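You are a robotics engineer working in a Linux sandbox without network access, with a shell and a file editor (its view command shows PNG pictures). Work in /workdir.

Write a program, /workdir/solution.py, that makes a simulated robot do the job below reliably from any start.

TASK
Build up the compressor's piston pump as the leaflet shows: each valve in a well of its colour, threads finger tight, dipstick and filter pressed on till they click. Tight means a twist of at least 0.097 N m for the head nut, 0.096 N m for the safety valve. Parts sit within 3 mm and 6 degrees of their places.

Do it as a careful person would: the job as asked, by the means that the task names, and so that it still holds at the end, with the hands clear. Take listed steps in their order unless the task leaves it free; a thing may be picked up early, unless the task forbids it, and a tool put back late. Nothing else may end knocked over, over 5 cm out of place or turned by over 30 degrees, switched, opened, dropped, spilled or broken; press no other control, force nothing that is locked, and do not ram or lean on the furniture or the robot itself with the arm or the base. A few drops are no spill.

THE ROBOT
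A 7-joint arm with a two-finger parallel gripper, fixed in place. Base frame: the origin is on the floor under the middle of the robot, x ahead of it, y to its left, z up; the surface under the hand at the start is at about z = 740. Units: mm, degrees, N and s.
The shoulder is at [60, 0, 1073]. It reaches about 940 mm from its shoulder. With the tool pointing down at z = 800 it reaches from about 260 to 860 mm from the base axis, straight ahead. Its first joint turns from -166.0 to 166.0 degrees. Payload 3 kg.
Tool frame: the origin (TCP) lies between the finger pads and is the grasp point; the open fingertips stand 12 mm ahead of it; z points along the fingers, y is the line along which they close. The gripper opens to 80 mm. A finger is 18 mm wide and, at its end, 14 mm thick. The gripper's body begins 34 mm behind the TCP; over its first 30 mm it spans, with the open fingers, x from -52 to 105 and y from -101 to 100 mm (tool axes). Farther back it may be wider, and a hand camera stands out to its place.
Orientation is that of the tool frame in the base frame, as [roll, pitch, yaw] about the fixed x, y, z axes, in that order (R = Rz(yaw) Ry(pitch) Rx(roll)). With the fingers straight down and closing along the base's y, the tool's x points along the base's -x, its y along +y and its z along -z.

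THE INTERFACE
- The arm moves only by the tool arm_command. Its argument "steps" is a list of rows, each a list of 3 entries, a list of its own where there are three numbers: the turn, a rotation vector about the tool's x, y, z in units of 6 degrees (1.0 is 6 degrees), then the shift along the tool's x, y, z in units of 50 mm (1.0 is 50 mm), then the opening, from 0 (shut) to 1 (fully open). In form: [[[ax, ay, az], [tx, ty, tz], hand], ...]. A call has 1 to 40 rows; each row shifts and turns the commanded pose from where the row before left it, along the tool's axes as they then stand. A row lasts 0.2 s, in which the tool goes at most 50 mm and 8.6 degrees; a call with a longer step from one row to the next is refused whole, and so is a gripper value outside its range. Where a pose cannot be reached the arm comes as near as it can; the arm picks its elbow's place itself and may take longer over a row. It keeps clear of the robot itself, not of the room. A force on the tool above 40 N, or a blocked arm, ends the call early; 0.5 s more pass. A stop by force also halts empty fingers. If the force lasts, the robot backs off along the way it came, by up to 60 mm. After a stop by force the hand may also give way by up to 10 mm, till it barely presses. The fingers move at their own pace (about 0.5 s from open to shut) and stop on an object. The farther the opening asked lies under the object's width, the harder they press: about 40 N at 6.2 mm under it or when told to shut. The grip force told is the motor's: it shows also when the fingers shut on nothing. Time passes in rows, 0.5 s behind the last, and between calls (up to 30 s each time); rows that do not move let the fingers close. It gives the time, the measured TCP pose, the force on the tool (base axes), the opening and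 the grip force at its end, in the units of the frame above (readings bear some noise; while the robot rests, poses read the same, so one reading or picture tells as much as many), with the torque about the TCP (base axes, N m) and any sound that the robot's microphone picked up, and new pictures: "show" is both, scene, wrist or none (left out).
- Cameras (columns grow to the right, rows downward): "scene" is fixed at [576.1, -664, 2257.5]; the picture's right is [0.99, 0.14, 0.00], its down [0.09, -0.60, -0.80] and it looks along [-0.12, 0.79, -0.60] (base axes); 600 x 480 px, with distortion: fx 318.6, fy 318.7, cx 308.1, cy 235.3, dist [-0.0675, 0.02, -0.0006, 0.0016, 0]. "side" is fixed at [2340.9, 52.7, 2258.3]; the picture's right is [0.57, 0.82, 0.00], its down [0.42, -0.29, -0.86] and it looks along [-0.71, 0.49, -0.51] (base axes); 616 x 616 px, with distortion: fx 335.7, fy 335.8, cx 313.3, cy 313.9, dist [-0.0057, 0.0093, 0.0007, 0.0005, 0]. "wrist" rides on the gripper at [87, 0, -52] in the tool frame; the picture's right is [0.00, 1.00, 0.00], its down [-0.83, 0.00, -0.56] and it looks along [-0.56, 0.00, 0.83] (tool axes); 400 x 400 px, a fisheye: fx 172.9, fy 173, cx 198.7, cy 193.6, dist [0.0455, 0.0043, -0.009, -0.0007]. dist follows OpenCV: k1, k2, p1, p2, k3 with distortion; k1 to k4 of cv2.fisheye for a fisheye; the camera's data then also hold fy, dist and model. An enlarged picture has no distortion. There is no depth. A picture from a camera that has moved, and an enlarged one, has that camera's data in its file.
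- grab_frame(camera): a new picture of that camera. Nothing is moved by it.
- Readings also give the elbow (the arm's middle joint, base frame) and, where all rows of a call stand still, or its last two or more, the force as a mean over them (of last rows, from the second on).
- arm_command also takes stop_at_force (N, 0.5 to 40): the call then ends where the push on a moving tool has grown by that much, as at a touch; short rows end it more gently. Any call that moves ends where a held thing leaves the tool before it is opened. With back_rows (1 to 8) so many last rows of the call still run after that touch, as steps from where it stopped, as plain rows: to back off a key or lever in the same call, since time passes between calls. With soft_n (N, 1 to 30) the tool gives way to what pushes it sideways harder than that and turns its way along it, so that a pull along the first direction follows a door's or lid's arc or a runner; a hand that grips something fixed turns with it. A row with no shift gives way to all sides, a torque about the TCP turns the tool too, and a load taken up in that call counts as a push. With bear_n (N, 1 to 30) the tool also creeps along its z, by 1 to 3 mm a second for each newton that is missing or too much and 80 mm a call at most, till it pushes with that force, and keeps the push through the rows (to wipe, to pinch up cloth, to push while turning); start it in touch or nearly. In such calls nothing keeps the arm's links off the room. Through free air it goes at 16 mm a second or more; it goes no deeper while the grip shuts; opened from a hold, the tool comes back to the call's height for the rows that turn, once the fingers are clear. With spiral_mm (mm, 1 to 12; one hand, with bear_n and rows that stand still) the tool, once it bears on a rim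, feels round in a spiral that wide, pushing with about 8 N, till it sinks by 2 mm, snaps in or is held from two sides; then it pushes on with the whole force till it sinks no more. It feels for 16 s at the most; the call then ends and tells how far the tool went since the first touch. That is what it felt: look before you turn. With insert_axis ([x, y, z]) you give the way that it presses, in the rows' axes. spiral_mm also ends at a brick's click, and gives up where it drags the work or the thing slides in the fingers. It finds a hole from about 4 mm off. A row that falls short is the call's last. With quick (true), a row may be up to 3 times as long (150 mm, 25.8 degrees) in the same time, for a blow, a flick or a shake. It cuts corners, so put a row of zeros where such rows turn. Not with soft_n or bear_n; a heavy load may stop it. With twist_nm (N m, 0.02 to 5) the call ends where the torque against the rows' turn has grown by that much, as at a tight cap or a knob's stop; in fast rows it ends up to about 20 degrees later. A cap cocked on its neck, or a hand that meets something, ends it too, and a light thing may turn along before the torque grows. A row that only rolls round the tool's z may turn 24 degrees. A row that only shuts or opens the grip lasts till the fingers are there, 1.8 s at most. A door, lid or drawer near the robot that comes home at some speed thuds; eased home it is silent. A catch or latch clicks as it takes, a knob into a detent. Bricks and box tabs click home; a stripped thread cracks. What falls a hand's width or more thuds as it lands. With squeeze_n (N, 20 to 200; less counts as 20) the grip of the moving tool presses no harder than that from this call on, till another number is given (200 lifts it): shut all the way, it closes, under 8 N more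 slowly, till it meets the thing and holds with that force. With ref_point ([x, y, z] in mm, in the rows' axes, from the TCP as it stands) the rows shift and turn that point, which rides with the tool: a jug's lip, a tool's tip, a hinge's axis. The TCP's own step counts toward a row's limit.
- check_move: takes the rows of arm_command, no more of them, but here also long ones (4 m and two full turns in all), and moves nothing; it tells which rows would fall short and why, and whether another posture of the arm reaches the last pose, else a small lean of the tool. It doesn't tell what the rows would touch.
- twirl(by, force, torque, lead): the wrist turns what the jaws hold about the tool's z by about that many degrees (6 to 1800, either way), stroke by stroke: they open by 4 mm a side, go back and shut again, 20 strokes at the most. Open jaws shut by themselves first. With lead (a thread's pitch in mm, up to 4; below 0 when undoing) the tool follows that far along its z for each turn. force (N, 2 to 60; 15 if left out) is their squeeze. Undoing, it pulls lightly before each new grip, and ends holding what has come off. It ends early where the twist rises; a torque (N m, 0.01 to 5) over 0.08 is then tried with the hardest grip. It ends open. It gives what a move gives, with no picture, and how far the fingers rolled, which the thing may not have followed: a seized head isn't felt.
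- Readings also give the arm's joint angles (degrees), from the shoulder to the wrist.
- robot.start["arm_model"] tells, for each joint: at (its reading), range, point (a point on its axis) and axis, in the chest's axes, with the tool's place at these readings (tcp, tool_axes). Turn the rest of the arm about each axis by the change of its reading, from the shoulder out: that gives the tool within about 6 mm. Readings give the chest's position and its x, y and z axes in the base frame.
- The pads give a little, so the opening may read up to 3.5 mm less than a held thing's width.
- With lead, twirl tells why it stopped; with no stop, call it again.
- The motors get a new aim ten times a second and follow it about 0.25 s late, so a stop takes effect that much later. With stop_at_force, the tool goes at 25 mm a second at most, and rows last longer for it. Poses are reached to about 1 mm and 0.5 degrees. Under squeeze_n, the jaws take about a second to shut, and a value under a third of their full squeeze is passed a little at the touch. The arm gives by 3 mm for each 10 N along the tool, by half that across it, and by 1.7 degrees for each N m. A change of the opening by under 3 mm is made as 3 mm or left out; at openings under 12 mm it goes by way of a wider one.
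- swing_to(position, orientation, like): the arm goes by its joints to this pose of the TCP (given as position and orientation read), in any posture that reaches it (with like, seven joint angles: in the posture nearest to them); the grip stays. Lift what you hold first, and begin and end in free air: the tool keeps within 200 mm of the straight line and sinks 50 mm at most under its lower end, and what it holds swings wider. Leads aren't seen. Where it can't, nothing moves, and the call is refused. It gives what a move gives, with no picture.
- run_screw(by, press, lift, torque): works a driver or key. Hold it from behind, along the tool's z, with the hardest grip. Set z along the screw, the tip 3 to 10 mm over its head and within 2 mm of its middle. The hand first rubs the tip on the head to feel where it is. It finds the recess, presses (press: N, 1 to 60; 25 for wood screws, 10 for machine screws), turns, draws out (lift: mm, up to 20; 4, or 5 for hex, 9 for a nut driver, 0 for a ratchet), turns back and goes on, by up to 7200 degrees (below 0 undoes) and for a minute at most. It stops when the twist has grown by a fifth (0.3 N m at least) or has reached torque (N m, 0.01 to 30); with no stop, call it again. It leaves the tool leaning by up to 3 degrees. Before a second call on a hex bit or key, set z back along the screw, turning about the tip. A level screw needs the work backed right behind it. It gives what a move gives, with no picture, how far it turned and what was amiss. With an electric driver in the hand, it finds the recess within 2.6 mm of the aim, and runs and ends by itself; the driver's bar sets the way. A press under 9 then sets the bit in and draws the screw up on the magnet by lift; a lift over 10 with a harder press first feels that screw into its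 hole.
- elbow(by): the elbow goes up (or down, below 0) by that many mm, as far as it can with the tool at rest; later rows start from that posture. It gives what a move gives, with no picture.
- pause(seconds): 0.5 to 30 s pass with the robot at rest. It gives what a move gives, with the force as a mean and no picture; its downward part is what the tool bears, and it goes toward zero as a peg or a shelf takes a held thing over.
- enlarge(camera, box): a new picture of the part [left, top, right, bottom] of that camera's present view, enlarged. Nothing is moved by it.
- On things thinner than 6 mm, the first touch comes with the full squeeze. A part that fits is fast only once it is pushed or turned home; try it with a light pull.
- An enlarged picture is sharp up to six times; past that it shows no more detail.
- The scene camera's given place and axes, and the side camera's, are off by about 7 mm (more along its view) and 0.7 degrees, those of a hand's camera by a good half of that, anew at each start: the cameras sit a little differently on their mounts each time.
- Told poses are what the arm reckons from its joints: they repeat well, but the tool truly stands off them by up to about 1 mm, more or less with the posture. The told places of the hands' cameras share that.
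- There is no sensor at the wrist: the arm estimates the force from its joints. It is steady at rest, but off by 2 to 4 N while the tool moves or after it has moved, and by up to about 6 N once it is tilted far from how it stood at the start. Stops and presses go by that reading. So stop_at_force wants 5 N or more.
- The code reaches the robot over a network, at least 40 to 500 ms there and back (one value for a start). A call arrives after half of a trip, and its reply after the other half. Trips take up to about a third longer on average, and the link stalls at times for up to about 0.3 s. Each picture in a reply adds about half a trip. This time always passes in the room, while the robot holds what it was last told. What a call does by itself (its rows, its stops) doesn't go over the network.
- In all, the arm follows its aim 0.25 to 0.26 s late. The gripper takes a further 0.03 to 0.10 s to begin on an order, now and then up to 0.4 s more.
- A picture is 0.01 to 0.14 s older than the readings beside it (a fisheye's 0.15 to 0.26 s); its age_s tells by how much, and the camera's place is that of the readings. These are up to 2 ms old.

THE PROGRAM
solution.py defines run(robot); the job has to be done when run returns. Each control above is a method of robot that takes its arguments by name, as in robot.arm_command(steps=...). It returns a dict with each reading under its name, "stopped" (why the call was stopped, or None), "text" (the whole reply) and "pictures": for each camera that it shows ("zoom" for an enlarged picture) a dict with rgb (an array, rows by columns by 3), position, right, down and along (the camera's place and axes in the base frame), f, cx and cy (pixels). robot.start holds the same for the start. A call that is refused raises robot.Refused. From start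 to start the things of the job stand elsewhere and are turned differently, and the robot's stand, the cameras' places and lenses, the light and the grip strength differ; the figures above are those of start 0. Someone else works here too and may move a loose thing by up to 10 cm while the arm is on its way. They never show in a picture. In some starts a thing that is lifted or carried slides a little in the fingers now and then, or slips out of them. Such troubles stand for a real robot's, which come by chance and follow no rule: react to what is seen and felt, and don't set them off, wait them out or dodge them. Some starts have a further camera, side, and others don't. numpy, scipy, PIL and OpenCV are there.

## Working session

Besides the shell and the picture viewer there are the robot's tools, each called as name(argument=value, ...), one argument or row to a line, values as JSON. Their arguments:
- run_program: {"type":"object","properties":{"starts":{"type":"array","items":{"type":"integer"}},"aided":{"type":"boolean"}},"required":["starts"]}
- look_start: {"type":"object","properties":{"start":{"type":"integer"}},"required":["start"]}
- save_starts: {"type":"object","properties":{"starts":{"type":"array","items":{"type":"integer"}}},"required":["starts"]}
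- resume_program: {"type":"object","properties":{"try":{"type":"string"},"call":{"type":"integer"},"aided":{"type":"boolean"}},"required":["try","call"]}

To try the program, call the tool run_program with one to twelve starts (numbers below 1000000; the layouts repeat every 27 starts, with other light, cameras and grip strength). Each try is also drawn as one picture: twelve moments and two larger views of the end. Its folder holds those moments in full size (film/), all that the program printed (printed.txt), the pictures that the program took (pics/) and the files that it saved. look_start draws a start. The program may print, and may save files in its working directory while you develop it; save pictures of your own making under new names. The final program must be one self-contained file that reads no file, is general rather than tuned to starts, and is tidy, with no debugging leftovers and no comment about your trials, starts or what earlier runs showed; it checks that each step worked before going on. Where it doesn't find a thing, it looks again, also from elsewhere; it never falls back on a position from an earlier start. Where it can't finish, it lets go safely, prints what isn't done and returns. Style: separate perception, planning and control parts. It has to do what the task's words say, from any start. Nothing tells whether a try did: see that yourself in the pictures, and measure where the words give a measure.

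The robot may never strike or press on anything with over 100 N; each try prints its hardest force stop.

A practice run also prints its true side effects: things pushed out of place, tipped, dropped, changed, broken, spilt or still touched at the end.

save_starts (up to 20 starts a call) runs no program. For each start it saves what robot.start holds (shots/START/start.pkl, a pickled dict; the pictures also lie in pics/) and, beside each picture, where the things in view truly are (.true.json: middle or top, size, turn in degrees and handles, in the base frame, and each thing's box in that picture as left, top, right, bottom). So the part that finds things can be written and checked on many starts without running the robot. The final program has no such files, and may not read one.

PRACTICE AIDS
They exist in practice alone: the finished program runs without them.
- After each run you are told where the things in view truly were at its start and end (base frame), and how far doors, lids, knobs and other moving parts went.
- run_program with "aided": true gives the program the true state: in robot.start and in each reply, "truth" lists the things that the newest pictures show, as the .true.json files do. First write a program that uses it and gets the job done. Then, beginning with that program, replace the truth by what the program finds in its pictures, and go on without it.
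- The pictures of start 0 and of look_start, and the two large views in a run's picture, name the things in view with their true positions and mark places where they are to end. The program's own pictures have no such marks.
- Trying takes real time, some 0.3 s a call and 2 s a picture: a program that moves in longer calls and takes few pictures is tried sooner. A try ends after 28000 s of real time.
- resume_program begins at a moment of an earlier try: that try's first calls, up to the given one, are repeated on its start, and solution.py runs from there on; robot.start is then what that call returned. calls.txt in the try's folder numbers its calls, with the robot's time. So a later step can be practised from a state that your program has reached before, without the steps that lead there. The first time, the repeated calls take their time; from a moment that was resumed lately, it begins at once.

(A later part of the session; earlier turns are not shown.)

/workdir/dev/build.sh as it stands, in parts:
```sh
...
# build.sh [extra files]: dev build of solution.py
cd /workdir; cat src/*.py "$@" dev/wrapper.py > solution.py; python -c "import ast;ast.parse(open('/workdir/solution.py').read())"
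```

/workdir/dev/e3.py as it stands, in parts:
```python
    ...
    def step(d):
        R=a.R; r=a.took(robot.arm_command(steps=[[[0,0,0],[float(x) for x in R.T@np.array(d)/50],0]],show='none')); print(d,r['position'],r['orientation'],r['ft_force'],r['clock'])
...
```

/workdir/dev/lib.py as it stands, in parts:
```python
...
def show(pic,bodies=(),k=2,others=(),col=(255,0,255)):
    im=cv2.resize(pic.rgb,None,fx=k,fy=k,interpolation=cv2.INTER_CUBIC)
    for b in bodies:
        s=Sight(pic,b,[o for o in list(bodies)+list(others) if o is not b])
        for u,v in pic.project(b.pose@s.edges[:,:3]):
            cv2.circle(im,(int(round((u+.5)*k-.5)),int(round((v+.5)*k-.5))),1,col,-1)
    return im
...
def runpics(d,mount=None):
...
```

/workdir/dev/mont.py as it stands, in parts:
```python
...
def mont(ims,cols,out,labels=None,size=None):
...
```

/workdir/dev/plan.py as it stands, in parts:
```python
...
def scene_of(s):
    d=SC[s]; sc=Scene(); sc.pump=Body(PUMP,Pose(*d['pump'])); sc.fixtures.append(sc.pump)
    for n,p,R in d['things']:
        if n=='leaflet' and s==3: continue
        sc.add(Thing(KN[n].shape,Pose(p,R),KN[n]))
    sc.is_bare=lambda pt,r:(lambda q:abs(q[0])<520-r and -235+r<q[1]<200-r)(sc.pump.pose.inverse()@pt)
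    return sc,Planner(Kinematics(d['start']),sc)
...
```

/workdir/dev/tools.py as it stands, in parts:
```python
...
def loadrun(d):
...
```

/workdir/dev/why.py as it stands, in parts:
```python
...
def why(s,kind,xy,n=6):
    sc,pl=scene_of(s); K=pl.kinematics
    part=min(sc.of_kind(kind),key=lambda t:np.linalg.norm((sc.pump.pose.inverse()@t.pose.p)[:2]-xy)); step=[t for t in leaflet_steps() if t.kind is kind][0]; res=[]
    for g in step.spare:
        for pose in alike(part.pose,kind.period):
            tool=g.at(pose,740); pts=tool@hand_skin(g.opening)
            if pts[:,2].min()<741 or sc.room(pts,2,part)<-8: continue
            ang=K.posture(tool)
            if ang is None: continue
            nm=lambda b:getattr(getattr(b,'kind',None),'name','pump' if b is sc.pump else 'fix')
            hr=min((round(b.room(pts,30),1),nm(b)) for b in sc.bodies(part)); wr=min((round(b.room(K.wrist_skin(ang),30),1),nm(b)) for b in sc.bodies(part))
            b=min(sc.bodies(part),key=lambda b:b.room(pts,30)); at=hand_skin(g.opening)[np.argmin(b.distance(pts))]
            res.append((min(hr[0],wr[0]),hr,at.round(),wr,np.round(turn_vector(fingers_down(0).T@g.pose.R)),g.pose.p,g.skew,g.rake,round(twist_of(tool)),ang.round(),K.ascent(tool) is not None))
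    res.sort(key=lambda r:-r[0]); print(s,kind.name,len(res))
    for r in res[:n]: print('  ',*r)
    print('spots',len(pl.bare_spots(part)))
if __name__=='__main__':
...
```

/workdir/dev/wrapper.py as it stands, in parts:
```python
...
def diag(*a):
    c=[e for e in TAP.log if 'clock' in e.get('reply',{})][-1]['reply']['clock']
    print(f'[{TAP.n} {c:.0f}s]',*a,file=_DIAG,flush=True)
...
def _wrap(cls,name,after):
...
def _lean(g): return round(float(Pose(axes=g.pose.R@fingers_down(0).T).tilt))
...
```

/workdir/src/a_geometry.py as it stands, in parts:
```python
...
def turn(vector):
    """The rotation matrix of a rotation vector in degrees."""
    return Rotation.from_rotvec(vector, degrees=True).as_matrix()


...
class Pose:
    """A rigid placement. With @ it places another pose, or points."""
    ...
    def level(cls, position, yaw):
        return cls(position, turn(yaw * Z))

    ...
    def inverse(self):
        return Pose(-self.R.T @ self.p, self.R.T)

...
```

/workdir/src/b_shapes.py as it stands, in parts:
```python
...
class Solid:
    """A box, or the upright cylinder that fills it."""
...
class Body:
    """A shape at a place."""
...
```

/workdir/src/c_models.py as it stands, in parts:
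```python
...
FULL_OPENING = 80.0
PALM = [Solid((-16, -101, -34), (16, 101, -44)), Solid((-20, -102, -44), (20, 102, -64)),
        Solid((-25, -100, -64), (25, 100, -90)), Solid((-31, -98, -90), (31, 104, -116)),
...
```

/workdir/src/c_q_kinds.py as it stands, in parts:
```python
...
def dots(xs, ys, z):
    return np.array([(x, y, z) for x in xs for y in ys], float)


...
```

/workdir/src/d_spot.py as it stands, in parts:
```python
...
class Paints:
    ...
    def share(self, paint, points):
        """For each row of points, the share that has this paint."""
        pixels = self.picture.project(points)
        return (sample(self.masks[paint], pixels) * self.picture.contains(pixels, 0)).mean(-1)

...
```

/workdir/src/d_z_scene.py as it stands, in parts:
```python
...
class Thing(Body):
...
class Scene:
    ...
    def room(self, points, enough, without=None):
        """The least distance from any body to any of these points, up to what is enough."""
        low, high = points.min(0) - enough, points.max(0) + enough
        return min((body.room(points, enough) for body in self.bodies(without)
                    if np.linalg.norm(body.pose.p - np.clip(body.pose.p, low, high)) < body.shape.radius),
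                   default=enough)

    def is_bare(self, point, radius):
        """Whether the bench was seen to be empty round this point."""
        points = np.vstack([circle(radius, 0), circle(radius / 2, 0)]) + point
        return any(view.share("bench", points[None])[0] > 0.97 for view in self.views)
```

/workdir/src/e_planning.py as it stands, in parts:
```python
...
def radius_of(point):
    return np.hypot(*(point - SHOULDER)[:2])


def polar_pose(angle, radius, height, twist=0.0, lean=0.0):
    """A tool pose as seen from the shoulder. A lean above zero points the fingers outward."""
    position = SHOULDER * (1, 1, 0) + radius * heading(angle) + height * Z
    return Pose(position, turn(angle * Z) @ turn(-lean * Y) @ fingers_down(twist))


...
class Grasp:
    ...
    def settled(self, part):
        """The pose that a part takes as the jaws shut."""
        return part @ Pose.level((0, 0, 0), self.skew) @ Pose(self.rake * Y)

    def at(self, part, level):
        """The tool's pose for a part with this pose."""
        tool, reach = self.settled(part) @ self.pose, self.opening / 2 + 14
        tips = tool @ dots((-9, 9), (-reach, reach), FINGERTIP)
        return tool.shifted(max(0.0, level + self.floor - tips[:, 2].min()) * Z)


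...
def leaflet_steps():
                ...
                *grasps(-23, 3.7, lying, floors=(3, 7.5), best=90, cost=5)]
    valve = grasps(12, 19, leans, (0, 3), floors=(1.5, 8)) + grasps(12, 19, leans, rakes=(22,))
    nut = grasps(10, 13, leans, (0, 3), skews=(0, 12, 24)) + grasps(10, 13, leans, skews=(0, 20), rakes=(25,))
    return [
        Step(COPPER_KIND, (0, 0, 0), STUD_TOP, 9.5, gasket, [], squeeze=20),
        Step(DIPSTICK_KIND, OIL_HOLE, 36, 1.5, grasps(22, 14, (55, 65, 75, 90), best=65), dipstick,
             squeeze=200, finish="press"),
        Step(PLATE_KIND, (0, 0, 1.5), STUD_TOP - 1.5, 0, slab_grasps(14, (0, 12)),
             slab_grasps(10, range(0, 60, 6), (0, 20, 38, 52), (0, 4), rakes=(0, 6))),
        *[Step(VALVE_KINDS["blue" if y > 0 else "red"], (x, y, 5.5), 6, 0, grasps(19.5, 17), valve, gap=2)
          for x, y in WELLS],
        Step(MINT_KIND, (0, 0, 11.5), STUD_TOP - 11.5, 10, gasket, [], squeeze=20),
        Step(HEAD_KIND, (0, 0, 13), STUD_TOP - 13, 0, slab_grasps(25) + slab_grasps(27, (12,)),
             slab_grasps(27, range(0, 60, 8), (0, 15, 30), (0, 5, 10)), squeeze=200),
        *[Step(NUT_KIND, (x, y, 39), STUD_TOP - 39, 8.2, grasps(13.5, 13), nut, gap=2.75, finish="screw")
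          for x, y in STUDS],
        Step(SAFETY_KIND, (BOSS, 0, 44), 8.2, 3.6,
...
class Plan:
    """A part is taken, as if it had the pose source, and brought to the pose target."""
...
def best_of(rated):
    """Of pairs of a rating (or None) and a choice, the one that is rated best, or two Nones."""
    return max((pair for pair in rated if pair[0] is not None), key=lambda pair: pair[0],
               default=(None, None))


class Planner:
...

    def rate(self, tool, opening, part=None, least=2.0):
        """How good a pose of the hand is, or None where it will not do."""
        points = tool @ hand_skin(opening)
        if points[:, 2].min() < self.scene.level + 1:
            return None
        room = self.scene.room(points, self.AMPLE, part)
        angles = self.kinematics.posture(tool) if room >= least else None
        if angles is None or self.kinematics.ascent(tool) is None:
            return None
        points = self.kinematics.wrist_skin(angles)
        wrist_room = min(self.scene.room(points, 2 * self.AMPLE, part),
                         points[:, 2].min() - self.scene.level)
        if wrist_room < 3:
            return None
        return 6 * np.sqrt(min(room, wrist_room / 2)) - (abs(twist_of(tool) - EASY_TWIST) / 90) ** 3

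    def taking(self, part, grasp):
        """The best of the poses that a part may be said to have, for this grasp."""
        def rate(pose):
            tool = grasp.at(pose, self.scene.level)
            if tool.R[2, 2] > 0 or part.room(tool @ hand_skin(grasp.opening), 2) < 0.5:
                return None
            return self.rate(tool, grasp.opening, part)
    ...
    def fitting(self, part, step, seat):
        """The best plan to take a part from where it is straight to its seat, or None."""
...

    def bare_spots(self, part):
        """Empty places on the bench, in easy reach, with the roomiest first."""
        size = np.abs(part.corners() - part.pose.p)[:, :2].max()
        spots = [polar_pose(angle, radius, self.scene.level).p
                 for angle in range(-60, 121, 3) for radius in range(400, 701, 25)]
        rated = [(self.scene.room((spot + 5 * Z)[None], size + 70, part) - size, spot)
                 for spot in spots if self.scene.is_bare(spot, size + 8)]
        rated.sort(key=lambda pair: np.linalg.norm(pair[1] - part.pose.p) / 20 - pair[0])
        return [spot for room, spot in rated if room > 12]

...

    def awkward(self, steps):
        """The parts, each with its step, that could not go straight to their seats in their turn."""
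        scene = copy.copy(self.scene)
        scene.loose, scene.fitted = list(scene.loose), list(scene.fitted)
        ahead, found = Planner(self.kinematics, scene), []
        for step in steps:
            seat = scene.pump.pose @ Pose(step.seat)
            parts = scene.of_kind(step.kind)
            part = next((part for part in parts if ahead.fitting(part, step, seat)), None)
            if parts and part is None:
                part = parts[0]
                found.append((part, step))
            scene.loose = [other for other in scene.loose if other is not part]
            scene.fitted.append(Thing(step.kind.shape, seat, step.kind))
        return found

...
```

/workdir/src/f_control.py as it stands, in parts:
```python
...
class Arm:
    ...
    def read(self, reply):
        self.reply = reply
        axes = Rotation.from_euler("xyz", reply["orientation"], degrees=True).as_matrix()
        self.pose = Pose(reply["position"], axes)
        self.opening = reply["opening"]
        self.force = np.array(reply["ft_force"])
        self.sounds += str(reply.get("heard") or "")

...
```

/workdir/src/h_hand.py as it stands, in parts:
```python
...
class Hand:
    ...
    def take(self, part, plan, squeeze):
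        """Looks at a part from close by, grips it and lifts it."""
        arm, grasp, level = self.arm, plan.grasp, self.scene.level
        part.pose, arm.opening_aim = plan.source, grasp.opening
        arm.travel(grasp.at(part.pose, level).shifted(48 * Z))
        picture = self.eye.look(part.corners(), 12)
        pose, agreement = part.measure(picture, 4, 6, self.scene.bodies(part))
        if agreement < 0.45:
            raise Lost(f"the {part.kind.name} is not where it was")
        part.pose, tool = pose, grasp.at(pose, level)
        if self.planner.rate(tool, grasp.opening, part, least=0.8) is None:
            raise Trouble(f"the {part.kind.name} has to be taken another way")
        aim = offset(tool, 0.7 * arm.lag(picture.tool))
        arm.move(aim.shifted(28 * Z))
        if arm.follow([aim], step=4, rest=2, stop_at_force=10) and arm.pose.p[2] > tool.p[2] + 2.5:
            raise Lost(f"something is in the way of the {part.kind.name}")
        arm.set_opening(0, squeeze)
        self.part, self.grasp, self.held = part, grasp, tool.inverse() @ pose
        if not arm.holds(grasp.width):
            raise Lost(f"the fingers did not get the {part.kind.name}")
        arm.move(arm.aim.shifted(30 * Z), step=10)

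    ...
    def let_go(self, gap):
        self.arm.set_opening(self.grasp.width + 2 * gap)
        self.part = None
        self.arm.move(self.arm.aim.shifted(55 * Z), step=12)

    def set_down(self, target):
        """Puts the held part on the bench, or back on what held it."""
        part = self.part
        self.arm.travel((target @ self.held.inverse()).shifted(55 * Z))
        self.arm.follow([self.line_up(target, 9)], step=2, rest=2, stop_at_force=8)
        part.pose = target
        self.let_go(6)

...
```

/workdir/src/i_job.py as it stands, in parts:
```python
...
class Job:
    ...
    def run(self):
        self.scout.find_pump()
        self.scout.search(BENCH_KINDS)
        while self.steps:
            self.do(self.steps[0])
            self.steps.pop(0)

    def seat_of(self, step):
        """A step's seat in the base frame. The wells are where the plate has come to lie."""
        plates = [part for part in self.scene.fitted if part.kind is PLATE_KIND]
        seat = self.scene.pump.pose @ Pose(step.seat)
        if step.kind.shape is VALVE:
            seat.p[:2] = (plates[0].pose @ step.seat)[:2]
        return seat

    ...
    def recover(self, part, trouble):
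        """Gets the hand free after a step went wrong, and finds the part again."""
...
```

```bash
cd /workdir && python - <<'E'
s=open('src/c_models.py').read()
s=s.replace("PALM = [Solid((-16, -101, -34), (16, 101, -44)), Solid((-20, -102, -44), (20, 102, -64)),","PALM = [Solid((-13, -97, -34), (13, 97, -37)), Solid((-17, -101, -37), (17, 101, -44)),\n        Solid((-20, -102, -44), (20, 102, -64)),")
open('src/c_models.py','w').write(s)

s=open('src/d_z_scene.py').read()
a=s.index('    def is_bare')
s=s[:a]+'''    def is_bare(self, points):
        """Tells for each row of points whether the bare bench was seen at all of them."""
        seen = np.any([view.share("bench", points.reshape(-1, 1, 3)) > 0.9 for view in self.views], axis=0)
        return seen.reshape(points.shape[:2]).mean(1) > 0.95
'''
open('src/d_z_scene.py','w').write(s)

s=open('src/e_planning.py').read()
a=s.index('    def bare_spots'); b=s.index('    def awkward')
s=s[:a]+'''    def bare_places(self, part):
        """Poses for a part on empty bench in easy reach, with the roomiest and nearest first."""
        spots = [polar_pose(angle, radius, self.scene.level).p
                 for angle in range(-60, 121, 3) for radius in range(400, 701, 25)]
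        yaws = range(0, 360, 30) if part.kind.has_heading else [0]
        places = [Pose.level(spot, yaw) for spot in spots for yaw in yaws]
        corners = Body(part.shape, part.kind.resting).corners()
        low, high = corners.min(0) - 10, corners.max(0) + 10
        footprint = dots(*np.linspace(low, high, 5).T[:2], 0)
        points = np.array([place @ footprint for place in places])
        bare = np.flatnonzero(self.scene.is_bare(points))
        rated = [(self.scene.room(points[i] + 5 * Z, 60, part), places[i]) for i in bare]
        rated.sort(key=lambda pair: np.linalg.norm(pair[1].p - part.pose.p) / 20 - pair[0])
        return [place @ part.kind.resting for room, place in rated if room > 5]

    def moving(self, part, step, seat):
        """A plan to move a part to a place from which it can be fitted, or None."""
        best, plan = -np.inf, None
        for grasp in sorted(step.spare, key=lambda grasp: grasp.cost):
            taken, source = self.taking(part, grasp) if best < self.BEST - grasp.cost else (None, None)
            if taken is not None and best < taken - grasp.cost:
                best, plan = taken - grasp.cost, Plan(grasp, source, source)
        if plan is None:
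            return None
        resting = part.kind.resting.R.T
        for place in self.bare_places(part)[:300:7]:
            turned_by = (place @ Pose(axes=resting)).yaw - (part.pose @ Pose(axes=resting)).yaw
            yaws = [turned_by] if part.kind.has_heading else range(0, 360, 30)
            targets = [Pose(place.p, turn(yaw * Z) @ plan.source.R) for yaw in yaws]
            rating, target = best_of((self.rate(plan.grasp.at(target, self.scene.level), plan.grasp.opening,
                                                part, 6), plan.grasp.settled(target)) for target in targets)
            if rating and rating > 12 and self.fitting(Thing(part.shape, target, part.kind), step, seat):
                return Plan(plan.grasp, plan.source, target)
        return None

'''+s[b:]
s=s.replace("(0, 20, 38, 52), (0, 4), rakes=(0, 6))","(0, 20, 38, 52), (0, 4), rakes=(0, 6), floors=(1.5, 4))")
s=s.replace("def rate(self, tool, opening, part=None, least=2.0)","def rate(self, tool, opening, part=None, least=1.2)")
open('src/e_planning.py','w').write(s)

s=open('src/h_hand.py').read()
s=s.replace("self.part, self.grasp, self.held = part, grasp, tool.inverse() @ pose","self.part, self.grasp, self.held = part, grasp, tool.inverse() @ grasp.settled(pose)")
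s=s.replace("grasp.opening, part, least=0.8) is None","grasp.opening, part, least=0.3) is None")
s=s.replace('''        part.pose = target
        self.let_go(6)''','''        part.pose = target
        self.let_go(5.5)''')
open('src/h_hand.py','w').write(s)

s=open('src/i_job.py').read()
s=s.replace('''        while self.steps:
''','''        for part, step in self.planner.awkward(self.steps):
            self.clear_out(part, step)
        while self.steps:
''')
s=s.replace('''    def seat_of(''','''    def clear_out(self, part, step):
        """Moves a part to a better place while the pump is still low, if that can be done."""
        plan = self.planner.moving(part, step, self.scene.pump.pose @ Pose(step.seat))
        if plan:
            try:
                self.hand.take(part, plan, step.squeeze)
                self.hand.set_down(plan.target)
            except Trouble as trouble:
                print(f"{step.kind.name}: {trouble}")
                self.recover(part, trouble)

    def seat_of(''')
open('src/i_job.py','w').write(s)

s=open('dev/plan.py').read()
a=s.index('    sc.is_bare='); b=s.index('\n',a)
s=s[:a]+"    sc.is_bare=lambda pts:(lambda q:((abs(q[...,0])<590)&(q[...,1]>-230)&(q[...,1]<300)).all(1))(sc.pump.pose.inverse()@pts)"+s[b:]
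open('dev/plan.py','w').write(s)
s=open('dev/wrapper.py').read()
s+='''_wrap(Planner,'moving',lambda s,r,t,part,*a:diag('moving',part.kind.name,'r %.0f'%radius_of(part.pose.p),r and (_lean(r.grasp),r.grasp.pose.p,r.grasp.skew,r.grasp.rake,r.grasp.floor,'to',r.target.p.round()),'cpu %.0f'%t))
'''
open('dev/wrapper.py','w').write(s)
E
sed -i 's/bare_spots/bare_places/' dev/why.py; cd dev; export OMP_NUM_THREADS=1 OPENBLAS_NUM_THREADS=1; timeout 570 python plan.py 13 14 16 19; ./build.sh
```

```text
13 54s [dipstick r558 110 c10 room 10] [plate r809 7 c9 room 11] [nut r829 no False] [element r810 5 c1 room 10] dipstick:65 nut:FAIL(r829 [-31. 149.])
14 73s [plate r872 no False] [valve r235 25 c6 room 12] [valve r239 25 c6 room 12] dipstick:90 plate:FAIL(r872 [-522.   52.])
16 29s [valve r807 5 c1 room 12] [head r819 10 c5 room 12] [nut r773 0 c5 room 7] [element r763 5 c1 room 12] dipstick:65
19 23s [dipstick r526 140 c18 room 4] dipstick:90
```

run_program(
  starts=[0,11,15],
  aided=true,
)

```text
start 0: the program crashed; ended at 185 s after 118 calls; force stops 0; side effects: twin stick is still touched; picture: runs/029_start0/film.png
truly, at the start (base frame, mm): copper gasket middle [88.0, 481.0, 755.0], turned -46.0 degrees; valve plate middle [317.0, 739.0, 745.0], turned -150.0 degrees; delivery valve middle [257.0, 482.0, 747.0], turned -173.0 degrees; intake valve middle [302.0, 253.0, 747.0], turned 45.0 degrees; head gasket middle [157.0, 548.0, 755.0], turned -46.0 degrees; cylinder head middle [615.0, 148.0, 767.0], turned -135.0 degrees; pleated element middle [487.0, 229.0, 751.0], turned 71.0 degrees; pump dipstick middle [-29.0, 677.0, 750.0], turned 128.0 degrees; safety valve middle [117.0, 704.0, 793.0], turned -28.0 degrees; filter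 base middle [726.0, 67.0, 749.0], turned 106.0 degrees; filter cover middle [752.0, 304.0, 754.0], turned -50.0 degrees; gasket rest middle [122.0, 515.0, 747.0], turned -46.0 degrees; drilled block middle [131.0, 730.0, 760.0], turned -28.0 degrees
truly, at the end (base frame, mm): copper gasket middle [425.0, 424.0, 853.0], turned -45.0 degrees; valve plate middle [317.0, 739.0, 745.0], turned -150.0 degrees; intake valve middle [302.0, 253.0, 747.0], turned 45.0 degrees; head gasket middle [156.0, 548.0, 755.0], turned -46.0 degrees; cylinder head middle [615.0, 148.0, 767.0], turned -135.0 degrees; pleated element middle [487.0, 229.0, 751.0], turned 71.0 degrees; head nut middle [330.0, 349.0, 745.0], turned 162.0 degrees; head nut middle [362.0, 249.0, 745.0], turned -137.0 degrees; pump dipstick middle [493.0, 356.0, 798.0], turned -40.0 degrees; filter base middle [726.0, 67.0, 749.0], turned 106.0 degrees; filter cover middle [752.0, 304.0, 754.0], turned -50.0 degrees; leaflet middle [682.0, 608.0, 873.0], turned -47.0 degrees; gasket rest middle [120.0, 513.0, 747.0], turned -46.0 degrees
cpu 27 s, 118 calls
Traceback (most recent call last):
  File "solution.py", line 1666, in run
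    try: _run(TAP)
         ~~~~^^^^^
  File "solution.py", line 1629, in run
    job.run()
    ~~~~~~~^^
  File "solution.py", line 1681, in g
    try: r=f(self,*a,**k)
           ~^^^^^^^^^^^^^
  File "solution.py", line 1533, in run
    self.do(self.steps[0])
    ~~~~~~~^^^^^^^^^^^^^^^
  File "solution.py", line 1564, in do
    self.fit(step, part, plan.target)
    ~~~~~~~~^^^^^^^^^^^^^^^^^^^^^^^^^
  File "solution.py", line 1589, in fit
    tag('press', clicked=hand.press())
    ~~~^^^^^^^^^^^^^^^^^^^^^^^^^^^^^^^
  File "solution.py", line 1676, in tag
    if _t in('press','inspect'): diag('   ',_t,*[f'{k}={np.round(v,2)}' for k,v in kw.items()])
                                                        ~~~~~~~~^^^^^
numpy._core._exceptions._UFuncOutputCastingError: Cannot cast ufunc 'multiply' output from dtype('float64') to dtype('bool') with casting rule 'same_kind'

start 11: the program ran to its end; ended at 852 s after 606 calls; force stops 0; side effects: none; picture: runs/029_start11/film.png
truly, at the start (base frame, mm): copper gasket middle [194.0, 460.0, 755.0], turned -32.0 degrees; valve plate middle [417.0, 637.0, 745.0], turned -172.0 degrees; delivery valve middle [393.0, 267.0, 747.0], turned -67.0 degrees; delivery valve middle [691.0, 197.0, 747.0], turned -4.0 degrees; intake valve middle [525.0, 175.0, 747.0], turned 17.0 degrees; intake valve middle [606.0, 296.0, 747.0], turned -147.0 degrees; head gasket middle [244.0, 542.0, 755.0], turned -32.0 degrees; cylinder head middle [780.0, 307.0, 767.0], turned 45.0 degrees; pleated element middle [586.0, 228.0, 751.0], turned -44.0 degrees; pump dipstick middle [279.0, 770.0, 750.0], turned -138.0 degrees; filter base middle [497.0, 257.0, 749.0], turned -126.0 degrees; filter cover middle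 [676.0, 97.0, 754.0], turned -71.0 degrees
truly, at the end (base frame, mm): copper gasket middle [495.0, 424.0, 853.0], turned -45.0 degrees; valve plate middle [417.0, 637.0, 745.0], turned -172.0 degrees; delivery valve middle [393.0, 267.0, 747.0], turned -67.0 degrees; delivery valve middle [691.0, 197.0, 747.0], turned -4.0 degrees; intake valve middle [525.0, 175.0, 747.0], turned 17.0 degrees; intake valve middle [606.0, 296.0, 747.0], turned -147.0 degrees; head gasket middle [244.0, 541.0, 755.0], turned -32.0 degrees; cylinder head middle [780.0, 307.0, 767.0], turned 45.0 degrees; pleated element middle [586.0, 228.0, 751.0], turned -44.0 degrees; head nut middle [103.0, 537.0, 745.0], turned 20.0 degrees; pump dipstick middle [297.0, 737.0, 750.0], turned -14.0 degrees; safety valve middle [128.0, 646.0, 793.0], turned -35.0 degrees; filter base middle [497.0, 257.0, 749.0], turned -126.0 degrees; filter cover middle [676.0, 97.0, 754.0], turned -71.0 degrees; drilled block middle [145.0, 670.0, 760.0], turned -35.0 degrees; gasket rest middle [217.0, 497.0, 747.0], turned -32.0 degrees
dipstick: the dipstick does not go into its seat
dipstick: the dipstick does not go into its seat
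dipstick: the dipstick cannot be made out between the fingers
dipstick: the dipstick does not go into its seat
dipstick: the dipstick does not go into its seat
dipstick: the dipstick cannot be made out between the fingers
dipstick: the dipstick does not go into its seat
Stopped: the dipstick could not be fitted.
Not done: dipstick, valve plate, blue valve, blue valve, red valve, red valve, head gasket, cylinder head, head nut, head nut, head nut, head nut, safety valve, filter base, filter element, filter cover
cpu 56 s, 606 calls

start 15: the program crashed; ended at 168 s after 100 calls; force stops 0; side effects: twin stick is still touched; picture: runs/029_start15/film.png
truly, at the start (base frame, mm): copper gasket middle [186.0, 415.0, 755.0], turned -22.0 degrees; valve plate middle [492.0, 524.0, 745.0], turned -71.0 degrees; head gasket middle [222.0, 504.0, 755.0], turned -22.0 degrees; cylinder head middle [772.0, 245.0, 767.0], turned -151.0 degrees; pleated element middle [317.0, 292.0, 751.0], turned 52.0 degrees; pump dipstick middle [131.0, 630.0, 750.0], turned 147.0 degrees; safety valve middle [358.0, 571.0, 793.0], turned -9.0 degrees; filter base middle [621.0, 222.0, 749.0], turned 52.0 degrees; filter cover middle [631.0, 116.0, 754.0], turned 140.0 degrees; gasket rest middle [204.0, 460.0, 747.0], turned -22.0 degrees
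truly, at the end (base frame, mm): copper gasket middle [495.0, 353.0, 853.0], turned -45.0 degrees; valve plate middle [492.0, 524.0, 745.0], turned -71.0 degrees; head gasket middle [221.0, 503.0, 755.0], turned -22.0 degrees; cylinder head middle [772.0, 245.0, 767.0], turned -151.0 degrees; pleated element middle [317.0, 292.0, 751.0], turned 52.0 degrees; head nut middle [593.0, 445.0, 745.0], turned -57.0 degrees; head nut middle [337.0, 410.0, 745.0], turned 1.0 degrees; pump dipstick middle [563.0, 285.0, 798.0], turned -63.0 degrees; filter base middle [621.0, 222.0, 749.0], turned 52.0 degrees; filter cover middle [631.0, 116.0, 754.0], turned 140.0 degrees; leaflet middle [771.0, 531.0, 873.0], turned -48.0 degrees; drilled block middle [362.0, 601.0, 760.0], turned -9.0 degrees; gasket rest middle [202.0, 456.0, 747.0], turned -22.0 degrees
cpu 24 s, 100 calls
Traceback (most recent call last):
  File "solution.py", line 1666, in run
    try: _run(TAP)
         ~~~~^^^^^
  File "solution.py", line 1629, in run
    job.run()
    ~~~~~~~^^
  File "solution.py", line 1681, in g
    try: r=f(self,*a,**k)
           ~^^^^^^^^^^^^^
  File "solution.py", line 1533, in run
    self.do(self.steps[0])
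    ~~~~~~~^^^^^^^^^^^^^^^
  File "solution.py", line 1564, in do
    self.fit(step, part, plan.target)
    ~~~~~~~~^^^^^^^^^^^^^^^^^^^^^^^^^
  File "solution.py", line 1589, in fit
    tag('press', clicked=hand.press())
    ~~~^^^^^^^^^^^^^^^^^^^^^^^^^^^^^^^
  File "solution.py", line 1676, in tag
    if _t in('press','inspect'): diag('   ',_t,*[f'{k}={np.round(v,2)}' for k,v in kw.items()])
                                                        ~~~~~~~~^^^^^
numpy._core._exceptions._UFuncOutputCastingError: Cannot cast ufunc 'multiply' output from dtype('float64') to dtype('bool') with casting rule 'same_kind'
```

```bash
cd /workdir && sed -i "s/{np.round(v,2)}/{np.round(np.float64(v),2)}/" dev/wrapper.py && cat runs/029_start0/diag.txt; echo; head -60 runs/029_start11/diag.txt; echo; tail -14 runs/029_start15/diag.txt; cat dev/v.py
```

```text
[19 22s] pump True (array([424.26, 424.48, 851.94]), np.float64(-44.9)) mount [ 87.21   0.67 -63.16]
[50 58s] searched 7 views; lacks []
[50 58s] moving head nut r 667 (5, array([ 0.,  0., 10.]), 0, 0, 1.5, 'to', array([645., 337., 740.])) cpu 3
[57 86s]     took ag 0.80 off [-1.2 -0.2  0.3] op 12.4
[62 96s]       held [ 0.5 -0.1 -4.8 -0.2 -0.4  0.5] 0.91 lag [ 0.7 -0.4  0.8] F [0. 1. 2.] 
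[64 98s]       held [-0.1 -0.  -4.5  0.1 -0.1  0.3] 0.93 lag [ 0.7 -0.5  0.7] F [-1.  0.  0.] 
[66 99s]       held [ 0.2 -0.1 -4.6 -0.2 -0.2 -0.3] 0.91 lag [ 0.9 -1.2  0.9] F [1. 1. 1.] 
[69 106s]     set down
[69 106s] COPPER GASKET direct r 482 lean 0 [0. 0. 3.] cpu 0
[77 120s]     took ag 0.98 off [-1.5 -0.5 -1.1] op 55.6
[82 128s]       held [-0.4  0.1  0.  -0.4 -0.1  0.2] 0.88 lag [ 0.9  0.1 -0. ] F [ 0. -1.  0.] 
[84 130s]       held [-0.4  0.2  0.  -0.4 -0.1  0.2] 0.86 lag [ 1.1  0.4 -0.3] F [-1. -1.  1.] 
[86 132s]       held [-0.5  0.1 -0.  -0.4 -0.1  0.2] 0.88 lag [1.  0.3 0.1] F [ 1. -1.  0.] 
[89 138s]       held [-0.4  0.2  0.  -0.4 -0.   0.2] 0.93 lag [ 0.7 -0.2 -0.2] F [-1.  1.  2.] 
[89 138s]     in at [ 0.3  0.6  9.6  0.2  0.1 -0. ]
[92 142s]     inspect off=[ 0.    0.09 -0.07  0.21] agreement=0.94
[92 142s] DIPSTICK direct r 681 lean 65 [ 0.  0. 22.] cpu 0
[100 158s]     took ag 0.88 off [-0.2  1.3  0.3] op 12.6
[105 169s]       held [ 7.7 -0.1  0.  -0.3  0.2 -0.2] 0.78 lag [ 1.2 -0.9 -0.3] F [0. 3. 3.] 
[107 171s]       held [ 7.7  0.   0.   0.5  0.3 -1.3] 0.75 lag [ 1.4 -1.3 -0.1] F [1. 3. 3.] 
[109 173s]       held [ 7.7 -0.1  0.  -0.3  0.3 -1.1] 0.76 lag [ 1.4 -1.6 -0.8] F [1. 2. 2.] 
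[112 179s]       held [ 6.3 -0.  -0.6  0.1  1.5 -0.8] 0.69 lag [ 1.9 -1.3 -1.4] F [-1.  2.  3.] 
[112 179s]     in at [-1.9 -0.3  1.2  0.1  1.1  0.3]
[118 185s]    !! run UFuncTypeError(<ufunc 'multiply'>, 'same_kind', dtype('float64'), dtype('bool'), 2)

[22 25s] pump True (array([495.89, 424.01, 852.29]), np.float64(-44.7)) mount [ 82.68   2.59 -52.01]
[33 38s]   rejected cylinder head [498. 724.]
[36 42s]   rejected head nut [291. 730.]
[55 58s] searched 7 views; lacks []
[55 58s] COPPER GASKET direct r 479 lean 0 [0. 0. 3.] cpu 0
[62 82s]     took ag 0.94 off [-1.2 -0.1 -0.3] op 55.7
[67 91s]       held [-0.4  0.2 -2.6 -0.4 -0.2  0.1] 0.88 lag [-0.8  0.5 -0.3] F [-2. -0.  0.] 
[69 93s]       held [-0.4  0.2 -2.6 -0.3 -0.2  0. ] 0.86 lag [-0.6  0.6  0.4] F [-1.  0.  0.] 
[71 95s]       held [-0.4  0.2 -2.6 -0.3 -0.2  0. ] 0.87 lag [-0.2  0.6 -0.1] F [-1.  0.  1.] 
[74 102s]       held [-0.4  0.2 -2.6 -0.4 -0.1  0.1] 0.94 lag [-0.2 -0.2  0.5] F [1. 1. 2.] 
[74 102s]     in at [-0.6  0.2  9.2 -0.3  0.4 -0.3]
[77 106s]     inspect off=[-0.42  0.15 -0.11  0.27] agreement=0.93
[77 106s] DIPSTICK direct r 802 lean 65 [ 0.  0. 22.] cpu 0
[85 120s]     took ag 0.73 off [ 0.3 -0.3 -1.2] op 12.8
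[90 132s]       held [-12.1  -0.7  -3.2  -0.5   5.8   0.1] 0.72 lag [ 0.1 -0.7  0. ] F [-1. -2. -1.] 
[92 134s]       held [-12.4  -0.7  -2.7  -0.4   6.4   1.2] 0.68 lag [-0.4 -0.6  0.5] F [-0. -2.  0.] 
[94 136s]       held [-12.5  -0.7  -2.6  -0.4   6.6   0.5] 0.71 lag [-0.2 -0.5  0.5] F [ 0. -0. -0.] 
[97 140s]       held [-12.4  -0.7  -3.1  -0.5   6.2  -0.4] 0.69 lag [ 0.3 -0.  -0.3] F [-1. -0.  1.] stopped in r
[100 144s]       held [-12.4  -0.7  -3.3  -0.5   6.2  -0.6] 0.71 lag [ 0.1 -0.2 -0.1] F [ 0. -1.  2.] 
[102 146s]       held [-12.4  -0.7  -2.6  -0.5   6.6  -1.3] 0.69 lag [ 0.  -0.1 -0. ] F [ 0. -1.  1.] 
[104 148s]       held [-12.4  -0.8  -2.5  -0.6   6.5  -1.7] 0.70 lag [ 0.  -0.4  0.1] F [ 0. -2.  1.] 
[107 152s]       held [-12.4  -0.8  -2.6  -0.8   6.4  -2.6] 0.68 lag [ 0.2 -0.1 -0.1] F [-1. -2.  1.] stopped in r
[110 156s]       held [-12.3  -0.8  -3.   -0.7   6.1  -1.9] 0.69 lag [ 1.   0.3 -0.5] F [-2. -0. -0.] 
[112 158s]       held [-12.4  -0.8  -2.6  -0.7   6.4  -2.8] 0.70 lag [ 0.7 -0.8  0.2] F [-0. -1.  2.] 
[114 159s]       held [-12.5  -0.8  -2.2  -0.7   6.6  -3.4] 0.67 lag [ 0.4 -0.2  0.2] F [-1. -1.  1.] 
[117 164s]       held [-12.4  -0.8  -2.8  -0.6   6.2  -2.4] 0.69 lag [-0.1 -0.2 -0.2] F [-0. -2.  2.] stopped in r
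[120 167s]       held [-12.4  -0.7  -3.   -0.7   6.3  -2.6] 0.68 lag [ 0.7 -0.1  0.3] F [-1. -0.  2.] 
[122 169s]       held [-12.5  -0.8  -2.3  -0.7   6.6  -3.4] 0.67 lag [0.3 0.3 0.2] F [-1. -2.  2.] 
[124 171s]       held [-12.4  -0.7  -2.2  -0.7   6.5  -4.1] 0.70 lag [-0.   0.5  0.1] F [-1. -1.  0.] 
[127 176s]       held [-12.4  -0.8  -2.6  -0.7   6.3  -3. ] 0.67 lag [ 0.2 -0.4  0. ] F [-0. -1.  1.] stopped in r
[130 179s]       held [-12.5  -0.8  -2.7  -0.7   6.4  -3.2] 0.70 lag [ 0.6 -0.4  0.1] F [ 0. -0.  0.] 
[132 181s]       held [-12.5  -0.8  -2.5  -0.7   6.5  -2.9] 0.69 lag [ 0.2 -1.  -0.1] F [-1. -0.  0.] 
[134 183s]       held [-12.5  -0.8  -2.3  -0.7   6.5  -3.5] 0.70 lag [-0.1 -1.2  0.4] F [-1.  0.  1.] 
[137 187s]       held [-12.4  -0.8  -2.7  -0.6   6.3  -2.5] 0.70 lag [ 0.2 -0.  -0.2] F [-1.  0.  0.] stopped in r
[140 191s]       held [-12.5  -0.8  -3.   -0.7   6.3  -2.7] 0.71 lag [ 0.9 -0.4 -0.3] F [0. 1. 1.] 
[142 193s]       held [-12.5  -0.8  -2.5  -0.8   6.5  -2.7] 0.66 lag [ 0.9 -0.8  0.4] F [-0.  0.  1.] 
[144 195s]       held [-12.5  -0.8  -2.3  -0.7   6.6  -3.3] 0.67 lag [ 0.7 -0.9  0.2] F [ 0. -2.  1.] 
[147 199s]       held [-12.4  -0.8  -2.5  -0.8   6.3  -4.2] 0.70 lag [ 0.1 -0.3  0.2] F [-1. -0.  2.] stopped in r
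[148 202s]    !! insert Trouble('the dipstick does not go into its seat')
[158 219s]       held [-12.6  -0.9  -2.6  -0.9   6.6  -4.3] 0.72 lag [-0.  -1.4 -0.5] F [ 2. -0.  1.] 
[160 221s]       held [-12.6  -0.8  -3.1  -0.8   6.6  -4.6] 0.67 lag [-0.1 -1.3 -0.6] F [1. 1. 1.] 
[162 222s]       held [-12.6  -0.8  -3.4  -0.9   6.3  -5.3] 0.71 lag [ 0.1 -1.3 -0.7] F [0. 0. 2.] 
[165 229s]     set down
[165 229s] DIPSTICK direct r 803 lean 65 [ 0.  0. 22.] cpu 0
[173 242s]     took ag 0.82 off [2.2 2.  6.7] op 12.5
[183 258s]       held [-8.3 -0.3 -0.5  0.2  0.2  0.6] 0.67 lag [ 0.3 -0.2 -0.1] F [-1. -2.  1.] 
[185 260s]       held [-8.4 -0.3 -0.6  0.2  0.4  1.3] 0.65 lag [ 0.1 -0.7 -0.2] F [-1.  0.  0.] 
[187 262s]       held [-8.4 -0.3 -0.2  0.3  0.5  1.3] 0.67 lag [ 0.2 -0.5 -0.8] F [-2.  0.  2.] 
[190 268s]       held [-11.1   0.1  -1.7   0.5   3.7   1.2] 0.58 lag [ 0.1 -0.1 -0.2] F [ 1. -1.  1.] stopped in r
[193 273s]       held [-12.2   0.4  -1.2   1.1   5.7   1.4] 0.58 lag [-0.3  0.1 -0.1] F [-1. -1.  0.] 
[195 275s]       held [-12.2   0.4  -0.9   1.1   6.    1.2] 0.51 lag [-0.8  0.1  0.2] F [-2. -1.  2.] 
[197 277s]       held [-12.1   0.4  -1.1   1.1   5.8   1.6] 0.56 lag [ 0.2  0.4 -0.1] F [-1.  1. -0.] 
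[200 281s]       held [-12.2   0.4  -0.9   1.1   6.    0.4] 0.53 lag [-0.2 -0.3 -0.3] F [-2. -1.  2.] stopped in r
[203 285s]       held [-13.9   0.9  -1.3   1.6   8.1  -0.1] 0.59 lag [ 0.1 -1.   0. ] F [ 0. -0.  2.] 
[205 287s]       held [-13.6   1.5  -0.8   2.6   7.6  -0.2] 0.60 lag [ 0.3 -0.4  0.1] F [-1. -0.  1.] 
[207 289s]       held [-13.7   1.5  -1.2   2.6   7.6   0.3] 0.58 lag [-0.8 -0.4 -0.6] F [-1. -1.  1.] 
[210 293s]       held [-13.7   1.3  -1.3   2.4   7.6   0.5] 0.61 lag [ 0.  -0.1 -0.1] F [-0. -1.  2.] stopped in r
[213 297s]       held [-13.7   1.5  -1.8   2.5   7.4  -0.8] 0.64 lag [ 0.3 -0.3 -0.1] F [ 1. -2.  1.] 
[215 299s]       held [-13.6   1.6  -1.3   2.6   7.5  -1.1] 0.60 lag [ 0.3 -0.3 -0.4] F [-0. -1.  1.] 
[217 300s]       held [-13.7   1.6  -1.5   2.7   7.5  -0.6] 0.59 lag [ 0.2 -0.4 -0.5] F [-3. -1.  2.] 

[60 100s]       held [ 0.1  0.3 -0.4 -0.2 -0.1  0.2] 0.85 lag [-0.6 -1.1 -0.5] F [0. 0. 0.] 
[62 102s]       held [ 0.1  0.2 -0.4 -0.  -0.1  0.2] 0.86 lag [-0.4 -0.7  0.2] F [ 0. -1.  1.] 
[64 104s]       held [ 0.1  0.2 -0.3 -0.  -0.2  0.2] 0.89 lag [-0.3 -0.4 -0.5] F [-0.  1.  1.] 
[67 112s]       held [ 0.2  0.2 -0.3  0.  -0.1  0.2] 0.90 lag [-0.6 -0.8 -0. ] F [-1. -2.  4.] 
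[67 112s]     in at [0.7 0.1 9.4 0.3 0.1 0.2]
[70 116s]     inspect off=[-0.19 -0.31  0.37  0.18] agreement=0.89
[70 116s] DIPSTICK direct r 634 lean 65 [ 0.  0. 22.] cpu 0
[78 132s]     took ag 0.91 off [ 0.7 -0.4 -0.6] op 12.9
[88 150s]       held [ 6.3 -0.1  0.6  0.3  0.9  0.1] 0.75 lag [-0.2 -0.6 -1. ] F [ 2. -1.  0.] 
[90 153s]       held [ 7.3 -0.2  1.1  0.3  0.3  0.1] 0.79 lag [-0.5 -1.  -0.7] F [ 3. -1. -1.] 
[92 155s]       held [ 7.4 -0.2  1.2  0.3  0.2 -0.7] 0.73 lag [ 0.2 -0.9 -0.8] F [ 4.  0. -1.] 
[95 162s]       held [ 7.8 -0.4  1.4 -0.2  0.2 -1.4] 0.76 lag [-0.3 -1.6 -2.3] F [ 5. -0.  2.] 
[95 162s]     in at [ 0.1 -0.4  2.5 -0.3 -0.  -0.4]
[100 168s]    !! run UFuncTypeError(<ufunc 'multiply'>, 'same_kind', dtype('float64'), dtype('bool'), 2)
"v.py run [from to] : montage of a run's enlarged pictures"
from lib import *
P,log=runpics(sys.argv[1]); a=int(sys.argv[2]) if len(sys.argv)>2 else 0; b=int(sys.argv[3]) if len(sys.argv)>3 else 9999
P=[p for p in P if a<=p.n<=b]; n=len(P); cols=2 if n<=4 else 3 if n<=6 else 4 if n<=12 else 6 if n<=30 else 8
mont([p.rgb for p in P],cols,'/workdir/view/a.png',[f'{p.n} {" ".join(p.tags)}' for p in P],size=min(500,1600//cols))
```

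```bash
cd /workdir/dev && cat > vf.py <<'E'
"vf.py run n n n... : pictures with their last fit drawn"
from lib import *
P,log=runpics(sys.argv[1]); ns=[int(a) for a in sys.argv[2:]]; ims=[];L=[]
for n in ns:
    p=min(P,key=lambda p:abs(p.n-n)); f=log[p.n].get('fits',[])
    B=[Body(globals()[f[-1][0][0]],Pose(*f[-1][2]))] if f and f[-1][0] else []
    ims.append(show(p,B,k=2)); L.append(f'{p.n} {f[-1][3]:.2f}' if f else str(p.n))
cols=min(len(ims),3 if len(ims)<=6 else 4)
mont(ims,cols,'/workdir/view/a.png',L,size=min(600,1600//cols))
E
python vf.py 029_start11 79 90 94 97 187 190; python - <<'E'
from lib import *
log=loadrun('/workdir/runs/029_start11')
for n in (95,96,188,189): print(n,log[n]['reply']['stopped'],log[n]['reply']['position'],log[n]['reply']['ft_force'],len(log[n]['args'].get('steps',[])))
for n in (94,97,187,190):
    print([ (t['centre'],t['size'],t.get('tilt')) for t in log[n]['reply']['truth'] if 'dip' in t['name']], log[n]['reply'].get('joint angles'))
for r,a in(('029_start0',113),('029_start15',96)):
  log=loadrun('/workdir/runs/'+r)
  for e in log[a-3:]:
    if e['name']=='arm_command': print(e['reply']['position'],e['reply']['ft_force'],e['reply'].get('heard'),e['reply']['stopped'])
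E
```

```text
95 None [574.2, 353.6, 852.8] [-0.3, -0.4, 0.1] 10
96 stopped in row 3: the force on the tool changed by as much as was asked; the commanded pose now lies on the row's line, as far along as the tool got [574.3, 353.5, 852.7] [-0.8, -0.4, 0.8] 15
188 None [573.5, 353.5, 849.7] [-0.7, -1.4, 1.8] 10
189 stopped in row 14: the force on the tool changed by as much as was asked; the commanded pose now lies on the row's line, as far along as the tool got [572.5, 353.5, 823.5] [0.9, -1.1, 0.9] 15
[([569.0, 355.0, 842.0], [20.0, 20.0, 76.0], 6)] None
[([569.0, 355.0, 834.0], [20.0, 20.0, 76.0], 6)] None
[([565.0, 356.0, 841.0], [20.0, 20.0, 76.0], 0)] None
[([564.0, 356.0, 805.0], [20.0, 20.0, 76.0], 1)] None
[500.8, 352.0, 849.1] [0.2, 2.9, 3.5] None None
[500.6, 352.0, 819.0] [-0.7, 1.6, 2.8] None None
[500.6, 352.0, 818.9] [-1.6, 1.0, 7.6] None None
[500.7, 352.0, 818.8] [-2.1, 0.6, 10.4] None None
[500.7, 351.9, 818.7] [-2.9, -0.2, 15.7] None None
[500.8, 351.9, 818.6] [-3.4, -0.6, 18.4] None None
[500.4, 351.8, 817.9] [-4.4, -2.6, 21.5] snap None
[500.3, 351.9, 818.0] [-2.3, 0.6, 3.6] None None
[564.1, 277.9, 847.5] [3.8, -1.0, -1.6] None None
[565.0, 278.1, 818.5] [5.2, -0.2, 1.9] None None
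[565.1, 278.1, 818.4] [4.3, -0.8, 6.6] None None
[565.1, 278.1, 818.3] [3.3, -1.4, 9.6] None None
[565.1, 278.0, 818.2] [2.7, -1.6, 11.9] None None
[565.4, 278.4, 817.2] [2.4, 0.0, 15.2] snap None
[565.3, 278.4, 817.2] [6.0, 1.0, -0.8] None None
```

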